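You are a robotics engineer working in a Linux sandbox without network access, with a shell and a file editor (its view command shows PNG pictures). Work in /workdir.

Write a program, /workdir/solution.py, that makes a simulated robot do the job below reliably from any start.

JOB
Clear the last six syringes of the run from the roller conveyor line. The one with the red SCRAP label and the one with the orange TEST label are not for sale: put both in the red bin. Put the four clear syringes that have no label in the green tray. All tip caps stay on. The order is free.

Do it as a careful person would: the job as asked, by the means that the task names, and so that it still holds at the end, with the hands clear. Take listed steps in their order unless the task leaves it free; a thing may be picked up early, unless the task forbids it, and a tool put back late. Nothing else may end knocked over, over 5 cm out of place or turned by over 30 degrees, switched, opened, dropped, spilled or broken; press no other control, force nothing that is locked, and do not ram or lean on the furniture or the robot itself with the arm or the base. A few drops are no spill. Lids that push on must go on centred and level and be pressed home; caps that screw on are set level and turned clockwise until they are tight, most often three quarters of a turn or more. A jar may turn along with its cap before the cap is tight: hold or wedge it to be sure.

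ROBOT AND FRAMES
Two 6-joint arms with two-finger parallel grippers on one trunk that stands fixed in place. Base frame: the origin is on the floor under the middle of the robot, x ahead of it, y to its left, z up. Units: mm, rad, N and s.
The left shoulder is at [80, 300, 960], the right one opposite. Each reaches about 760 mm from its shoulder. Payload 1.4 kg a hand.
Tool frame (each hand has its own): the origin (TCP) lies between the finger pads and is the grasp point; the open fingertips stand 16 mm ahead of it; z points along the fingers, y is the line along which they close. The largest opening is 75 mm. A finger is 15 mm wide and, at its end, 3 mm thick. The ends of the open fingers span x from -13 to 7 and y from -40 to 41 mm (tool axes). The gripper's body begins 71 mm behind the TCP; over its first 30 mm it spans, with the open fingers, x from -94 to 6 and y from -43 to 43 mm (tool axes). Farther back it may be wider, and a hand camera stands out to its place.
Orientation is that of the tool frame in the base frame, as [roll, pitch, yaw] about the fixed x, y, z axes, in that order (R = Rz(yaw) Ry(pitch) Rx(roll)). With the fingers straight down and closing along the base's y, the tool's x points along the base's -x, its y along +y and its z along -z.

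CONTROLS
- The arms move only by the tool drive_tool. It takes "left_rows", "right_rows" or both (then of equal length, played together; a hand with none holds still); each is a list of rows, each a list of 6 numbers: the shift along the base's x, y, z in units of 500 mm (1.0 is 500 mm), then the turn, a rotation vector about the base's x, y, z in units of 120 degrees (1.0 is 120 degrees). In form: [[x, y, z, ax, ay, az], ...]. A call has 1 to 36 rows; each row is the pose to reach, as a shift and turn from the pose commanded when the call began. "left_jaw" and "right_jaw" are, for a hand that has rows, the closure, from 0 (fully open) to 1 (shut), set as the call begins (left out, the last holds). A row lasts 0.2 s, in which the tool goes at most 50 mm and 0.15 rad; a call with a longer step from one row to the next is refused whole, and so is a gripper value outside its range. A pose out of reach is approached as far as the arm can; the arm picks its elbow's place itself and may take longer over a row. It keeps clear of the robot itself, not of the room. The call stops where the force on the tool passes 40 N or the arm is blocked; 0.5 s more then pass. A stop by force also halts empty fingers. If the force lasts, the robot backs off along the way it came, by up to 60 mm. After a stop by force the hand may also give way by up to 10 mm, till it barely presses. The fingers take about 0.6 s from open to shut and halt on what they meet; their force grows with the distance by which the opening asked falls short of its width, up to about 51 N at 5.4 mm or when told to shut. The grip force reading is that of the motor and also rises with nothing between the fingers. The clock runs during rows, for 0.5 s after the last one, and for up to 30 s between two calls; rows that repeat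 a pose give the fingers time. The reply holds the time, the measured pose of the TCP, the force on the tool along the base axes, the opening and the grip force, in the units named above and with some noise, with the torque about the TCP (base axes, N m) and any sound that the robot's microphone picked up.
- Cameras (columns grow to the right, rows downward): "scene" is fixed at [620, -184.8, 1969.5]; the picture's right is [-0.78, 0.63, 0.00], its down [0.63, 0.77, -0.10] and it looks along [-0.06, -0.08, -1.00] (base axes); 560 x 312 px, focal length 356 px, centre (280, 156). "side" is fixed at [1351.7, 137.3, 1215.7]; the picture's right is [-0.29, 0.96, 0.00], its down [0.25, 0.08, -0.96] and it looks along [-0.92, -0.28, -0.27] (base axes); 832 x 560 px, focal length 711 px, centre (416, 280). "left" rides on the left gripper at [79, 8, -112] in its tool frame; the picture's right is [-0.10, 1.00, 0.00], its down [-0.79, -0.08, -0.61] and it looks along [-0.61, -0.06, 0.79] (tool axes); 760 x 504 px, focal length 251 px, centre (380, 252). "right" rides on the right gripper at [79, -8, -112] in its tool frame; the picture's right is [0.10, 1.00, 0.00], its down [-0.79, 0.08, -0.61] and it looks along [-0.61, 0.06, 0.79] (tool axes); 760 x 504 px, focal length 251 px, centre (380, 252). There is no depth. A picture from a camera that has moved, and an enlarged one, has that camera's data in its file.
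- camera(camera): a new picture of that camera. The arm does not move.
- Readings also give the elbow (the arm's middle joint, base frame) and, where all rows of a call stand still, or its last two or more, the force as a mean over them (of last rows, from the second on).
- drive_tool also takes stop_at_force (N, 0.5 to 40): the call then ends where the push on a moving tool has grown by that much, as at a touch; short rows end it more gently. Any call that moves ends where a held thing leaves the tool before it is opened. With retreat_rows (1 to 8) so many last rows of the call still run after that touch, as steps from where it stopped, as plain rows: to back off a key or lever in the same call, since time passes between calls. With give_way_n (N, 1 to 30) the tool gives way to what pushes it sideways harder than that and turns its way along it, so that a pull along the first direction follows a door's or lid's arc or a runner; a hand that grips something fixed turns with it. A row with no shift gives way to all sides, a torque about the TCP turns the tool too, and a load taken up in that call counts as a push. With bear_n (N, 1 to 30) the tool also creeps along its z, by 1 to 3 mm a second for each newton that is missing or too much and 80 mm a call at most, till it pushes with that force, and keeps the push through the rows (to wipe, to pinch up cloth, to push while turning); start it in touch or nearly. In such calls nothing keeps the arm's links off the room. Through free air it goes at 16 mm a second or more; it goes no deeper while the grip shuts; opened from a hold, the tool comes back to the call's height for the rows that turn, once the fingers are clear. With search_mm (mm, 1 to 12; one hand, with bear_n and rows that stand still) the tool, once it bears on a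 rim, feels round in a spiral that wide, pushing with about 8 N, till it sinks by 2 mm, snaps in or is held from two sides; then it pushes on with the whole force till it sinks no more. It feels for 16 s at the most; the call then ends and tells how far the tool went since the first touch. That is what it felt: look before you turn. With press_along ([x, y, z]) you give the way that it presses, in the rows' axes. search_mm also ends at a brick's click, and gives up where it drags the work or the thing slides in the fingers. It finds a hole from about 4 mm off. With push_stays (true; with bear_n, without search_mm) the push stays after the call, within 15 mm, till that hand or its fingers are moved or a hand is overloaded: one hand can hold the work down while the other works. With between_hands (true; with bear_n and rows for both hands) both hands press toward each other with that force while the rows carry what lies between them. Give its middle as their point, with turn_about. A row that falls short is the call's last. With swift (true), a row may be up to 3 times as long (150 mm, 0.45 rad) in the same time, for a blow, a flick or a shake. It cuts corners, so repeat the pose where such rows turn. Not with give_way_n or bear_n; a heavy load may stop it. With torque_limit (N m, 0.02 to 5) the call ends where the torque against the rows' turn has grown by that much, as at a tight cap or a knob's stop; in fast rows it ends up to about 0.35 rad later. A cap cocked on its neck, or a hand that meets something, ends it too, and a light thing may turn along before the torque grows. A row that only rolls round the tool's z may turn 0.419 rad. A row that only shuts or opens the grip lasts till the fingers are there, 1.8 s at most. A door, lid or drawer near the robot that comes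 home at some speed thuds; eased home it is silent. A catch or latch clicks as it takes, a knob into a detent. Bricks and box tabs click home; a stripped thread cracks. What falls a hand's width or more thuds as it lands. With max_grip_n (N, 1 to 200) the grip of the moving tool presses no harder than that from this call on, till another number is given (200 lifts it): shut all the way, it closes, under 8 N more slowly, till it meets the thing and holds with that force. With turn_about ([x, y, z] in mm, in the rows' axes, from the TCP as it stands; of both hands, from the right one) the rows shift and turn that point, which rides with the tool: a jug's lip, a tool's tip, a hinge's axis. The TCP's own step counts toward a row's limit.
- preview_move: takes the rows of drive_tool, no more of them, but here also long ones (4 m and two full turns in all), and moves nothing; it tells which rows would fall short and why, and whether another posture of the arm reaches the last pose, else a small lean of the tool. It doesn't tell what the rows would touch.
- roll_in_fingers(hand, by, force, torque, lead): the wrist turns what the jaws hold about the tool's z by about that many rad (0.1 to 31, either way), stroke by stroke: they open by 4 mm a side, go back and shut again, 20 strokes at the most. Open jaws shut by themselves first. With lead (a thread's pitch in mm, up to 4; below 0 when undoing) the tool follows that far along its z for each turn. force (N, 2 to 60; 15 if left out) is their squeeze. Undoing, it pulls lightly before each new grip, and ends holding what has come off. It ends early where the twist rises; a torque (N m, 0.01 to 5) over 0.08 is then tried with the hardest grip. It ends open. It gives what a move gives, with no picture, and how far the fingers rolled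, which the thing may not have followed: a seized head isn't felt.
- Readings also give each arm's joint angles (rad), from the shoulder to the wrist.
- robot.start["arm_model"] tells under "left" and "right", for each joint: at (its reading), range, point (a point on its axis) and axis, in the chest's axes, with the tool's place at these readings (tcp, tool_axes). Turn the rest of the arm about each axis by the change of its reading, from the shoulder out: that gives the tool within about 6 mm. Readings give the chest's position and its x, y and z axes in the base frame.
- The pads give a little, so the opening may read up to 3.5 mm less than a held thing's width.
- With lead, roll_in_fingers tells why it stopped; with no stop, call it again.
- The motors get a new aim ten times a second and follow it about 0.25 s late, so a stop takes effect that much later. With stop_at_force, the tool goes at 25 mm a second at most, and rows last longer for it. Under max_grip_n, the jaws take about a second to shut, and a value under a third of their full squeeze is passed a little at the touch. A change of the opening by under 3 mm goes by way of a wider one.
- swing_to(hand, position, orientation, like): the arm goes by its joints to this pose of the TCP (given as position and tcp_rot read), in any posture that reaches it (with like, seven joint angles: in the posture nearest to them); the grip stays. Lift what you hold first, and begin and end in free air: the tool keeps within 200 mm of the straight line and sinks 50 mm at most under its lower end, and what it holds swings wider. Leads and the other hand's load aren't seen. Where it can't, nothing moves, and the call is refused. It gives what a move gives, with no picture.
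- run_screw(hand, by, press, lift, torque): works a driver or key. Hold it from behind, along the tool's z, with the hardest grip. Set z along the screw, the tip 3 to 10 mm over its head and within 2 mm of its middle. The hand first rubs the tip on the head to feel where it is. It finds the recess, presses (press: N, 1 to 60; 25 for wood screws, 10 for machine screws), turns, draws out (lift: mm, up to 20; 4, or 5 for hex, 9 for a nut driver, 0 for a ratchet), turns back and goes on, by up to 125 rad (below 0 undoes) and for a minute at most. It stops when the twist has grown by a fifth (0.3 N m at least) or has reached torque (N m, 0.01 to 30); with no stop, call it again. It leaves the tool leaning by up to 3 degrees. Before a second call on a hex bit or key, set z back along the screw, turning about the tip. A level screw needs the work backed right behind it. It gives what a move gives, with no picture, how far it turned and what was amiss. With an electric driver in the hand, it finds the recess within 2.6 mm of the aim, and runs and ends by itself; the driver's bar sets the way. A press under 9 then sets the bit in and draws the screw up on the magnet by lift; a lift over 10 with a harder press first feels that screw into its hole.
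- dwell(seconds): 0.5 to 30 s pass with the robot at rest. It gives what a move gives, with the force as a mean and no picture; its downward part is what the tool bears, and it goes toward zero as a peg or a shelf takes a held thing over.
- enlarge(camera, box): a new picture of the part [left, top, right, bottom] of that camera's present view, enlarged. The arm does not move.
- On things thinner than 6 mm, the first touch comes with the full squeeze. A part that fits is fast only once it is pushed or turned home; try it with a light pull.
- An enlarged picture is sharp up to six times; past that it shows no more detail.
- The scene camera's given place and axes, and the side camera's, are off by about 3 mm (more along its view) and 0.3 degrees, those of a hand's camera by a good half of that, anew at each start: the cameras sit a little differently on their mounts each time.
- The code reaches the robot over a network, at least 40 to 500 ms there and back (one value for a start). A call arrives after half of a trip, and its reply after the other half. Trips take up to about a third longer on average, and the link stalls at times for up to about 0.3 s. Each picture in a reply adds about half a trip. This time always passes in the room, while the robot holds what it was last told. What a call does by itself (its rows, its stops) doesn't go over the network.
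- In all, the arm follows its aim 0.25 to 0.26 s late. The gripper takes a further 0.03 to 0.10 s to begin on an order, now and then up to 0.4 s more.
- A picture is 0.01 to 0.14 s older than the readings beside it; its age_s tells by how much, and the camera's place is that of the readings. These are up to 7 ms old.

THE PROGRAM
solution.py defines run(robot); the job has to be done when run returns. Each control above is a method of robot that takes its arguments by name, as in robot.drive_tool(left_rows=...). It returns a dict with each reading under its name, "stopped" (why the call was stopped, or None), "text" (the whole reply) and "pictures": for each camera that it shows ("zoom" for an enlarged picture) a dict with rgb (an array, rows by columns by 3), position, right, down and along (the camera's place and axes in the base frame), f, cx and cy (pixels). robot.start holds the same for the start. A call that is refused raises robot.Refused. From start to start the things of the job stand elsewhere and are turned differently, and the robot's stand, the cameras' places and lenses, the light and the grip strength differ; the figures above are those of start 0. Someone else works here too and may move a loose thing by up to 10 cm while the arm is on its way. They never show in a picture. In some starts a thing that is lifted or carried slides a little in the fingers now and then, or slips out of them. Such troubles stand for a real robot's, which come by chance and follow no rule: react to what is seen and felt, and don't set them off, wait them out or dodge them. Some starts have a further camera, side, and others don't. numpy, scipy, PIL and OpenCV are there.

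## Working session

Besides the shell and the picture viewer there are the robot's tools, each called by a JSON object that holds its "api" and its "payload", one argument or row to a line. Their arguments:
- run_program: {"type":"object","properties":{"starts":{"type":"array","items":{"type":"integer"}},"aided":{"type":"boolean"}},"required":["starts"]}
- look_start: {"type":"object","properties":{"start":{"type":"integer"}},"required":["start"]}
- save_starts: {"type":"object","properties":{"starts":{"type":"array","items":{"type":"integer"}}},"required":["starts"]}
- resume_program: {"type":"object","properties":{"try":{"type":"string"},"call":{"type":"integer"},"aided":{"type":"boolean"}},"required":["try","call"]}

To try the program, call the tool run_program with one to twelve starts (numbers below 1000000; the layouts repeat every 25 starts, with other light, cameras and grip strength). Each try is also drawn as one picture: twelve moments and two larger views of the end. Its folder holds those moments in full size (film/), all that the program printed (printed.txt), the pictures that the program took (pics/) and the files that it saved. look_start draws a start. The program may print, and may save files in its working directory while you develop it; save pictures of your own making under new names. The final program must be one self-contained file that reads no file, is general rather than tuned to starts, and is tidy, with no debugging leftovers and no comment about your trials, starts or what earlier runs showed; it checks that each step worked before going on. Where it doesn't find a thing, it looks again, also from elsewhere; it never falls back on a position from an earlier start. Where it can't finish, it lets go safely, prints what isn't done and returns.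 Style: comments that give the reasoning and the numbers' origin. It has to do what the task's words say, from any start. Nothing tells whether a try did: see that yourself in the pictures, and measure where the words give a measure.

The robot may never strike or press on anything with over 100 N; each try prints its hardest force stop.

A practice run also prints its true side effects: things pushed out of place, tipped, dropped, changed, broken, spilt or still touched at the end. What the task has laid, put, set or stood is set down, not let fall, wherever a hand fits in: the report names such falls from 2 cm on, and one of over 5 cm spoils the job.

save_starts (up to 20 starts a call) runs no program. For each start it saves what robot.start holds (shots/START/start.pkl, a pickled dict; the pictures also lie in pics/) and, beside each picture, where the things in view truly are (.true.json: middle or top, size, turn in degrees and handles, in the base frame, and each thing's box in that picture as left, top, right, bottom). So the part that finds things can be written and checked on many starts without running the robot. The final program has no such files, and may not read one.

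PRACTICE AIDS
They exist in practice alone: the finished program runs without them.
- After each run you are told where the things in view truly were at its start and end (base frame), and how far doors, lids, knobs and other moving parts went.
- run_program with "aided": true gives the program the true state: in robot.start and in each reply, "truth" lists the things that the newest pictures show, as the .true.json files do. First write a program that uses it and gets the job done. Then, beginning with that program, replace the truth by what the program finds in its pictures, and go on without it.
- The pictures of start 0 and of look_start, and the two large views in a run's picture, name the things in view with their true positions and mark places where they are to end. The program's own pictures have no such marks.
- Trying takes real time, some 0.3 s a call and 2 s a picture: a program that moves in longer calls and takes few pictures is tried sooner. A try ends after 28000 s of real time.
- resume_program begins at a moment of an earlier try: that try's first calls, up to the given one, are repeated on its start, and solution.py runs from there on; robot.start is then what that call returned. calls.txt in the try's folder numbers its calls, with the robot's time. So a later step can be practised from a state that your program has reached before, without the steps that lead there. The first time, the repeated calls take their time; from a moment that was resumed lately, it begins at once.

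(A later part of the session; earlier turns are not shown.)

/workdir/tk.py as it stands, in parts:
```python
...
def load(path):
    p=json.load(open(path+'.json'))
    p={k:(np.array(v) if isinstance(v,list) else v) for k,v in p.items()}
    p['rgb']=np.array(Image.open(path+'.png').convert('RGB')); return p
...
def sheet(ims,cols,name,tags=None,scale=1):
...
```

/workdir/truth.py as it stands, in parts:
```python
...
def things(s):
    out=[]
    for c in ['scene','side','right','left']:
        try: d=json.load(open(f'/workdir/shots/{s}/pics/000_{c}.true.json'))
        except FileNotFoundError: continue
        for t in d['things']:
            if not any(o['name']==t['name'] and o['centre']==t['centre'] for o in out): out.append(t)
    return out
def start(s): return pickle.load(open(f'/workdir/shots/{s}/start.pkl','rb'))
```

View /workdir/start0/pics/000_scene.png

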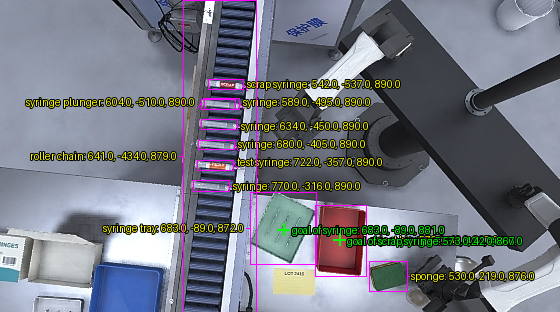

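View /workdir/start0/pics/000_side.png

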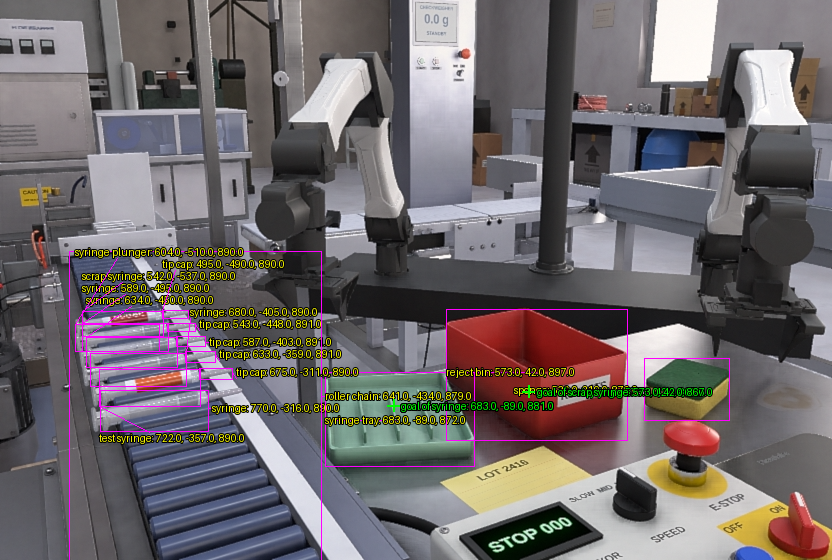

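```bash
cd /workdir; cat tk.py truth.py; python - <<'E'
from dv import *
ims=[pickle.load(open('shots/%d/start.pkl'%s,'rb'))['pictures']['scene']['rgb'] for s in (1,2,5,7,9,13,16,20,22)]
sheet(ims,3,'b',scale=0.9)
E
```

```text
import numpy as np, cv2, json, pickle
from PIL import Image
def proj(p,X):
    d=np.asarray(X,float)-p['position']; z=d@p['along']
    return np.stack([p['cx']+p['f']*(d@p['right'])/z, p['cy']+p['f']*(d@p['down'])/z],-1)
def ray(p,u,v):
    return np.asarray(p['along'])+np.multiply.outer((np.asarray(u)-p['cx'])/p['f'],p['right'])+np.multiply.outer((np.asarray(v)-p['cy'])/p['f'],p['down'])
def hit(p,u,v,z):
    d=ray(p,u,v); return p['position']+d*((z-p['position'][2])/d[...,2])[...,None]
def ortho(p,c,z,w,h,res,yaw=0):
    a=np.array([np.cos(yaw),np.sin(yaw),0]); b=np.array([np.sin(yaw),-np.cos(yaw),0])
    U,V=np.meshgrid(np.arange(-w/2,w/2,res),np.arange(-h/2,h/2,res))
    X=np.array([c[0],c[1],z])+U[...,None]*a+V[...,None]*b
    q=(proj(p,X)-0.5).astype(np.float32)
    return cv2.remap(p['rgb'],q[...,0],q[...,1],cv2.INTER_CUBIC)
def load(path):
    p=json.load(open(path+'.json'))
    p={k:(np.array(v) if isinstance(v,list) else v) for k,v in p.items()}
    p['rgb']=np.array(Image.open(path+'.png').convert('RGB')); return p
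def grid(im,w,h,res,step=10):
    im=im.copy()
    for x in np.arange(-(w//2//step)*step,w/2,step):
        u=int(round((x+w/2)/res)); cv2.line(im,(u,0),(u,8 if x%50 else 20),(255,255,0),1)
        if x%20==0: cv2.putText(im,str(int(x)),(u-8,32),0,0.35,(255,255,0))
    for y in np.arange(-(h//2//step)*step,h/2,step):
        v=int(round((y+h/2)/res)); cv2.line(im,(0,v),(8 if y%50 else 20,v),(255,255,0),1)
        cv2.putText(im,str(int(y)),(22,v+4),0,0.35,(255,255,0))
    return im
def save(im,name): Image.fromarray(im).save('/workdir/view/'+name+'.png')
import glob
def lastrun(n=1): return sorted(glob.glob('/workdir/runs/*'))[-n]
def sheet(ims,cols,name,tags=None,scale=1):
    ims=[cv2.resize(i,None,fx=scale,fy=scale,interpolation=cv2.INTER_AREA) if scale!=1 else i for i in ims]
    h=max(i.shape[0] for i in ims); w=max(i.shape[1] for i in ims)
    M=np.zeros((h*((len(ims)+cols-1)//cols),w*cols,3),np.uint8)
    for k,i in enumerate(ims):
        y,x=h*(k//cols),w*(k%cols); M[y:y+i.shape[0],x:x+i.shape[1]]=i
        if tags: cv2.putText(M,str(tags[k]),(x+5,y+15),0,0.5,(255,255,0),1)
    save(M,name)
import json,pickle,numpy as np
def things(s):
    out=[]
    for c in ['scene','side','right','left']:
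        try: d=json.load(open(f'/workdir/shots/{s}/pics/000_{c}.true.json'))
        except FileNotFoundError: continue
        for t in d['things']:
            if not any(o['name']==t['name'] and o['centre']==t['centre'] for o in out): out.append(t)
    return out
def start(s): return pickle.load(open(f'/workdir/shots/{s}/start.pkl','rb'))
```

View /workdir/view/a.png

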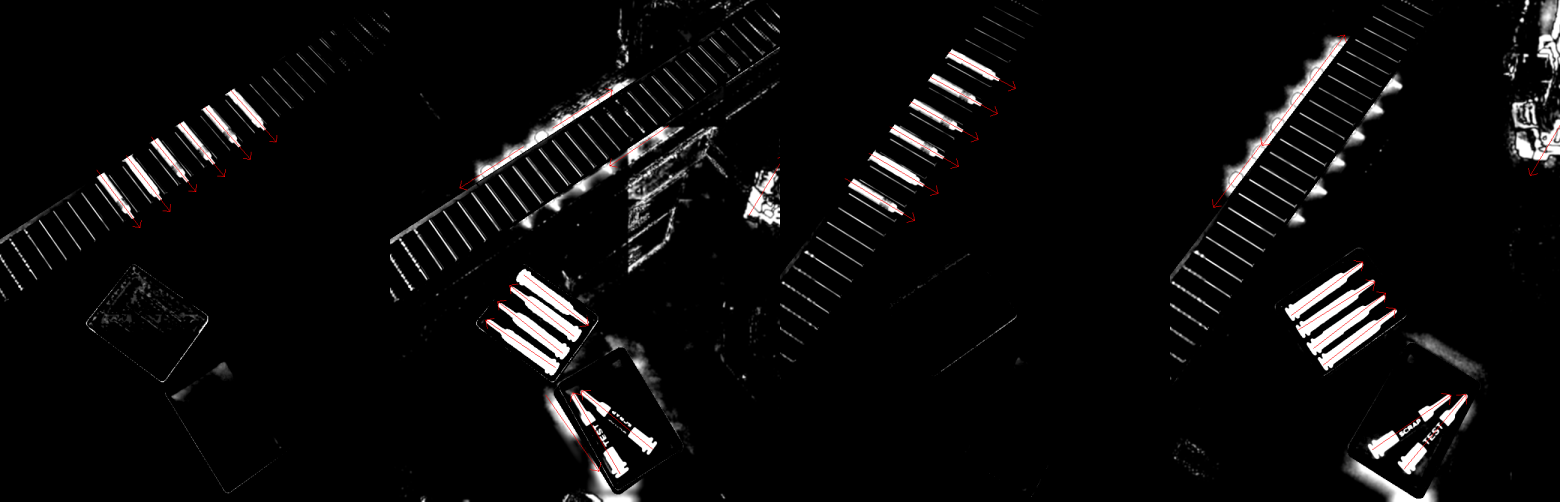

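View /workdir/view/b.png

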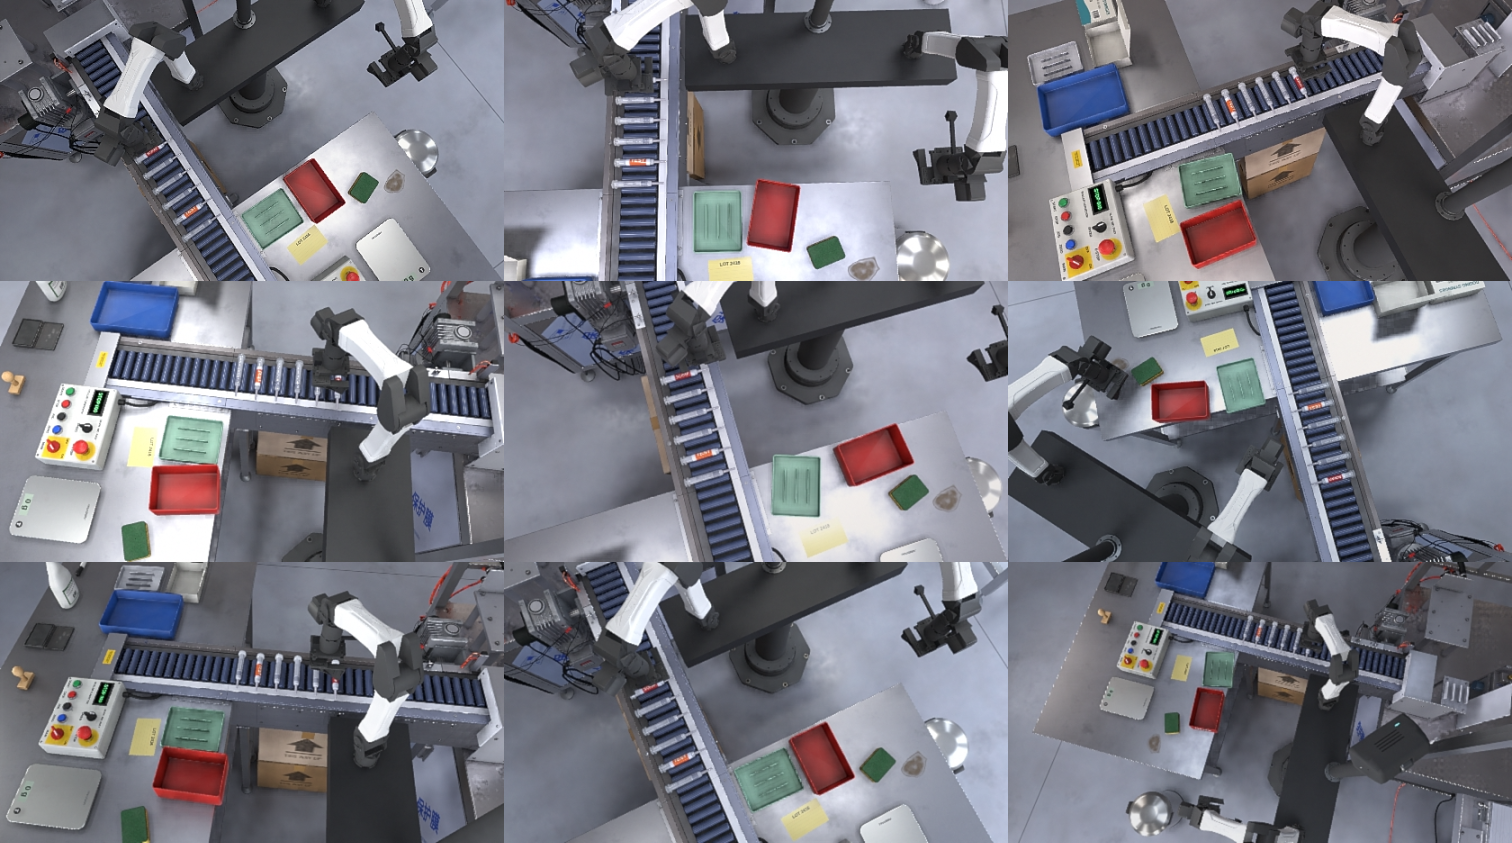

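```bash
cd /workdir; python - <<'E'
import truth as TR
for s in (0,14):
  for t in TR.things(s): print({k:v for k,v in t.items() if k!='box'})
E
cat runs/008_start2/printed.txt | tail -30; cat runs/008_start2/notes.txt | head -60
```

```text
{'name': 'syringe', 'centre': [770.0, -316.0, 890.0], 'size': [27.0, 27.0, 118.0], 'yaw': 45.0, 'tilt': 90, 'foot_top_z': [872.0, 909.0]}
{'name': 'syringe tray', 'centre': [683.0, -89.0, 872.0], 'size': [142.0, 176.0, 20.0], 'yaw': 115.0, 'tilt': 1, 'foot_top_z': [860.0, 883.0]}
{'name': 'syringe', 'centre': [680.0, -405.0, 890.0], 'size': [27.0, 27.0, 118.0], 'yaw': 45.0, 'tilt': 90, 'foot_top_z': [872.0, 909.0]}
{'name': 'syringe', 'centre': [634.0, -450.0, 890.0], 'size': [27.0, 27.0, 118.0], 'yaw': 45.0, 'tilt': 90, 'foot_top_z': [872.0, 909.0]}
{'name': 'syringe', 'centre': [589.0, -495.0, 890.0], 'size': [27.0, 27.0, 118.0], 'yaw': 45.0, 'tilt': 90, 'foot_top_z': [872.0, 909.0]}
{'name': 'test syringe', 'centre': [722.0, -357.0, 890.0], 'size': [27.0, 27.0, 118.0], 'yaw': -135.0, 'tilt': 90, 'foot_top_z': [872.0, 909.0]}
{'name': 'reject bin', 'centre': [573.0, 42.0, 897.0], 'size': [125.0, 185.0, 75.0], 'yaw': 135.0, 'tilt': 0, 'foot_top_z': [860.0, 935.0]}
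{'name': 'scrap syringe', 'centre': [542.0, -537.0, 890.0], 'size': [27.0, 27.0, 118.0], 'yaw': -135.0, 'tilt': 90, 'foot_top_z': [875.0, 906.0]}
{'name': 'sponge', 'centre': [530.0, 219.0, 876.0], 'corners': [[477.0, 211.0, 863.0], [558.0, 173.0, 863.0], [584.0, 227.0, 877.0], [502.0, 265.0, 889.0]], 'top_z': 892.0}
{'name': 'tip cap', 'centre': [543.0, -448.0, 891.0], 'size': [9.0, 8.0, 37.0], 'yaw': 45.0, 'tilt': 90, 'foot_top_z': [885.0, 897.0]}
{'name': 'tip cap', 'centre': [495.0, -490.0, 890.0], 'size': [9.0, 8.0, 37.0], 'yaw': -135.0, 'tilt': 90, 'foot_top_z': [886.0, 895.0]}
{'name': 'tip cap', 'centre': [587.0, -403.0, 891.0], 'size': [9.0, 8.0, 37.0], 'yaw': 45.0, 'tilt': 90, 'foot_top_z': [884.0, 897.0]}
{'name': 'tip cap', 'centre': [633.0, -359.0, 891.0], 'size': [9.0, 8.0, 37.0], 'yaw': 45.0, 'tilt': 90, 'foot_top_z': [885.0, 897.0]}
{'name': 'roller chain', 'centre': [641.0, -434.0, 879.0], 'moves': 'slides', 'axis': [-0.71, -0.71, 0.0], 'now': -0.0, 'shut_open': [-4.0, 36.0]}
{'name': 'tip cap', 'centre': [675.0, -311.0, 890.0], 'size': [9.0, 8.0, 37.0], 'yaw': -135.0, 'tilt': 90, 'foot_top_z': [884.0, 896.0]}
{'name': 'syringe plunger', 'centre': [604.0, -510.0, 890.0], 'handles': [[636.0, -541.0, 890.0]], 'moves': 'slides', 'axis': [0.71, -0.71, 0.0], 'now': 0.0, 'shut_open': [0.0, 66.0]}
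{'name': 'syringe', 'centre': [521.0, -568.0, 890.0], 'size': [27.0, 27.0, 118.0], 'yaw': 0.0, 'tilt': 90, 'foot_top_z': [872.0, 909.0]}
{'name': 'syringe tray', 'centre': [606.0, -355.0, 870.0], 'size': [142.0, 176.0, 20.0], 'yaw': -85.0, 'tilt': 0, 'foot_top_z': [860.0, 880.0]}
{'name': 'syringe', 'centre': [394.0, -567.0, 890.0], 'size': [27.0, 27.0, 118.0], 'yaw': 0.0, 'tilt': 90, 'foot_top_z': [872.0, 909.0]}
{'name': 'syringe', 'centre': [331.0, -566.0, 890.0], 'size': [27.0, 27.0, 118.0], 'yaw': 0.0, 'tilt': 90, 'foot_top_z': [872.0, 909.0]}
{'name': 'syringe', 'centre': [267.0, -567.0, 890.0], 'size': [27.0, 27.0, 118.0], 'yaw': 0.0, 'tilt': 90, 'foot_top_z': [872.0, 909.0]}
{'name': 'test syringe', 'centre': [458.0, -563.0, 890.0], 'size': [27.0, 27.0, 118.0], 'yaw': 180.0, 'tilt': 90, 'foot_top_z': [872.0, 909.0]}
{'name': 'reject bin', 'centre': [605.0, -140.0, 897.0], 'size': [125.0, 185.0, 75.0], 'yaw': -179.0, 'tilt': 0, 'foot_top_z': [860.0, 935.0]}
{'name': 'scrap syringe', 'centre': [204.0, -563.0, 890.0], 'size': [27.0, 27.0, 118.0], 'yaw': 180.0, 'tilt': 90, 'foot_top_z': [875.0, 906.0]}
{'name': 'syringe plunger', 'centre': [204.0, -584.0, 890.0], 'handles': [[204.0, -628.0, 890.0]], 'moves': 'slides', 'axis': [0.0, -1.0, 0.0], 'now': -0.0, 'shut_open': [0.0, 66.0]}
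{'name': 'tip cap', 'centre': [203.0, -497.0, 890.0], 'size': [9.0, 8.0, 37.0], 'yaw': 180.0, 'tilt': 90, 'foot_top_z': [886.0, 895.0]}
{'name': 'tip cap', 'centre': [267.0, -501.0, 891.0], 'size': [9.0, 8.0, 37.0], 'yaw': 0.0, 'tilt': 90, 'foot_top_z': [885.0, 897.0]}
{'name': 'syringe plunger', 'centre': [267.0, -588.0, 890.0], 'handles': [[267.0, -632.0, 890.0]], 'moves': 'slides', 'axis': [0.0, -1.0, 0.0], 'now': 0.0, 'shut_open': [0.0, 66.0]}
{'name': 'tip cap', 'centre': [331.0, -500.0, 891.0], 'size': [9.0, 8.0, 37.0], 'yaw': 0.0, 'tilt': 90, 'foot_top_z': [884.0, 897.0]}
{'name': 'syringe plunger', 'centre': [331.0, -587.0, 890.0], 'handles': [[331.0, -632.0, 890.0]], 'moves': 'slides', 'axis': [0.0, -1.0, 0.0], 'now': 0.0, 'shut_open': [0.0, 66.0]}
{'name': 'roller chain', 'centre': [346.0, -560.0, 879.0], 'moves': 'slides', 'axis': [-1.0, 0.0, 0.0], 'now': -0.0, 'shut_open': [-4.0, 36.0]}
{'name': 'tip cap', 'centre': [394.0, -501.0, 891.0], 'size': [9.0, 8.0, 37.0], 'yaw': 0.0, 'tilt': 90, 'foot_top_z': [885.0, 897.0]}
  0.0  fit 0 find_mount 0.92 116 [-0.4 -0.2  0.2] [0. 0. 0.]
  4.6 --- [ 471. -558.] False
 16.9  fit 1 sight_line* 0.90 644 [ 4.6 -0.6 -2.5] [ 0.6  0.7 -3.6]
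 16.9  fit 2 sight_line 0.97 155 [-0.   2.9  0. ] [0. 0. 0.]
 20.1  fit 3 sight_line* 0.85 716 [1.5 2.3 0.4] [-0.5  0.1  0.4]
 20.1  fit 4 sight_line 0.86 173 [-0.  -0.3  0. ] [0. 0. 0.]
 23.6 pressed [ 0.2 -0.4  0.5]
 26.3 shut 17.1 [-0.2 -1.5 -0.3]
 28.5  fit 5 sight_load 0.99 129 [ 0.2 -1.4 -0.1] [1.3 0.  0.2]
 28.5 err [-6.1 -2.   2.1] [-0.4  0.7  3.2]
 39.4  fit 6 sight_box* 0.88 282 [-4.2  2.  -4.4] [2.4 1.7 0.2]
 39.4  fit 7 sight_load 0.91 129 [ 0.4  0.1 -0.8] [ 0.   0.3 -0. ]
 39.4 release 6 [0.  0.  6.2] [  5. -32.  -0.]
 45.7 down [ 0.3 -0.1 -0.9]
 45.7  fit 8 sight_box* 0.86 326 [-0.5 -2.5  0.4] [-0.1  0.2 -0.4]
 45.7  fit 9 sight_load 0.92 128 [-0.6  0.3 -0.4] [-0.   1.   0.3]
 45.7 seen [ 0.3  2.2 -1.3]
 50.2  fit 10 sight_box* 0.85 284 [-0.1  0.4  0.8] [-0.  -0.1  0.1]
 50.2 err [-1.5 -1.8  5.5] [1.8 2.7 3.4]
 50.2 --- [ 408. -554.] True
 58.7  fit 11 sight_line* 0.82 627 [3.7 2.1 3.1] [-2.9 -0.2 -0.1]
 58.7  fit 12 sight_line 0.76 160 [ 0.  -0.1  0. ] [0. 0. 0.]
 61.8  fit 13 sight_line* 0.77 624 [ 1.1  0.4 -0.2] [-0.  -0.2  0.3]
 61.8  fit 14 sight_line 0.74 151 [-0.   0.6  0. ] [0. 0. 0.]
 65.5 pressed [ 0.3 -0.2  0.6]
 68.3 shut 16.8 [-0.6 -1.2 -0.4]
 70.6  fit 15 sight_load 0.95 99 [ 0.2 -1.6 -0.4] [ 1.4  0.  -0.4]
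 70.6 err [-6.2 -4.2  2.5] [-0.4  0.7  3.1]
 80.3  fit 16 sight_box* 0.86 193 [-3.4 -3.4 -4.5] [1.  2.2 0. ]
 80.3  fit 17 sight_load 0.86 95 [-2.9  0.7 -0.4] [0.6 3.  0.7]
 80.3 release 5 [0.  0.  4.5] [-28. -35.  -6.]
 90.6 down [1.  0.2 4.9]
 90.6  fit 18 sight_box* 0.79 247 [-1.9 -2.5  1.2] [ 0.8 -0.6 -0.1]
 90.6  fit 19 sight_load 0.04 103 [ 0.5 -0.1  0.6] [-1.1 -5.8 -0.5]
 90.6 seen [2.5 2.9 3.9]
 95.5  fit 20 sight_box* 0.84 196 [ 1.1  0.6 -1.2] [ 0.   0.2 -0.5]
 95.5 err [-2.3  1.2  7. ] [1.8 1.9 3.7]
 95.5 --- [ 344. -558.] False
103.1  fit 21 sight_line* 0.89 719 [4.  7.2 4.3] [-2.2  0.7  0.3]
103.1  fit 22 sight_line 0.93 164 [-0.  -1.2  0. ] [0. 0. 0.]
106.3  fit 23 sight_line* 0.83 726 [ 1.   0.4 -0. ] [-0.  -0.1  0.3]
106.3  fit 24 sight_line 0.82 173 [-0.  0.  0.] [0. 0. 0.]
109.8 pressed [ 0.3 -0.3  0.6]
112.4 shut 17.0 [-0.7 -1.4  0.2]
114.7  fit 25 sight_load 0.95 137 [ 0.1 -0.8 -1.2] [ 0.9  0.  -0.2]
114.7 err [-7.2 -6.1  2.5] [-0.2  0.9  3.1]
126.3  fit 26 sight_box* 0.93 270 [-4.5 -2.1 -4.2] [2.  1.7 0.2]
126.3  fit 27 sight_load 0.89 136 [ 0.7  0.1 -1.2] [0.  0.3 0. ]
126.3 release 5 [0.  0.  4.7] [  2. -31.   0.]
132.5 down [-0.  -0.4 -1.4]
132.5  fit 28 sight_box* 0.92 320 [-1.4 -2.3  0.6] [-0.   0.1 -0.3]
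132.5  fit 29 sight_load 0.94 133 [-0.9  0.4 -0.5] [-0.   1.5  0.4]
132.5 seen [ 1.   1.8 -1.7]
136.9  fit 30 sight_box* 0.89 275 [0.  0.5 0.6] [-0.1 -0.1 -0.3]
136.9 err [-1.5 -2.1  5.5] [1.7 2.6 3.5]
136.9 --- [ 281. -556.] False
143.6  fit 31 sight_line* 0.87 709 [5.1 4.5 3. ] [-2.2  0.5  0. ]
143.6  fit 32 sight_line 0.90 164 [-0.1 -1.5  0. ] [0. 0. 0.]
146.7  fit 33 sight_line* 0.84 726 [ 1.3 -0.  -0.4] [-0.  -0.1  0.3]
146.7  fit 34 sight_line 0.81 172 [0. 0. 0.] [0. 0. 0.]
```

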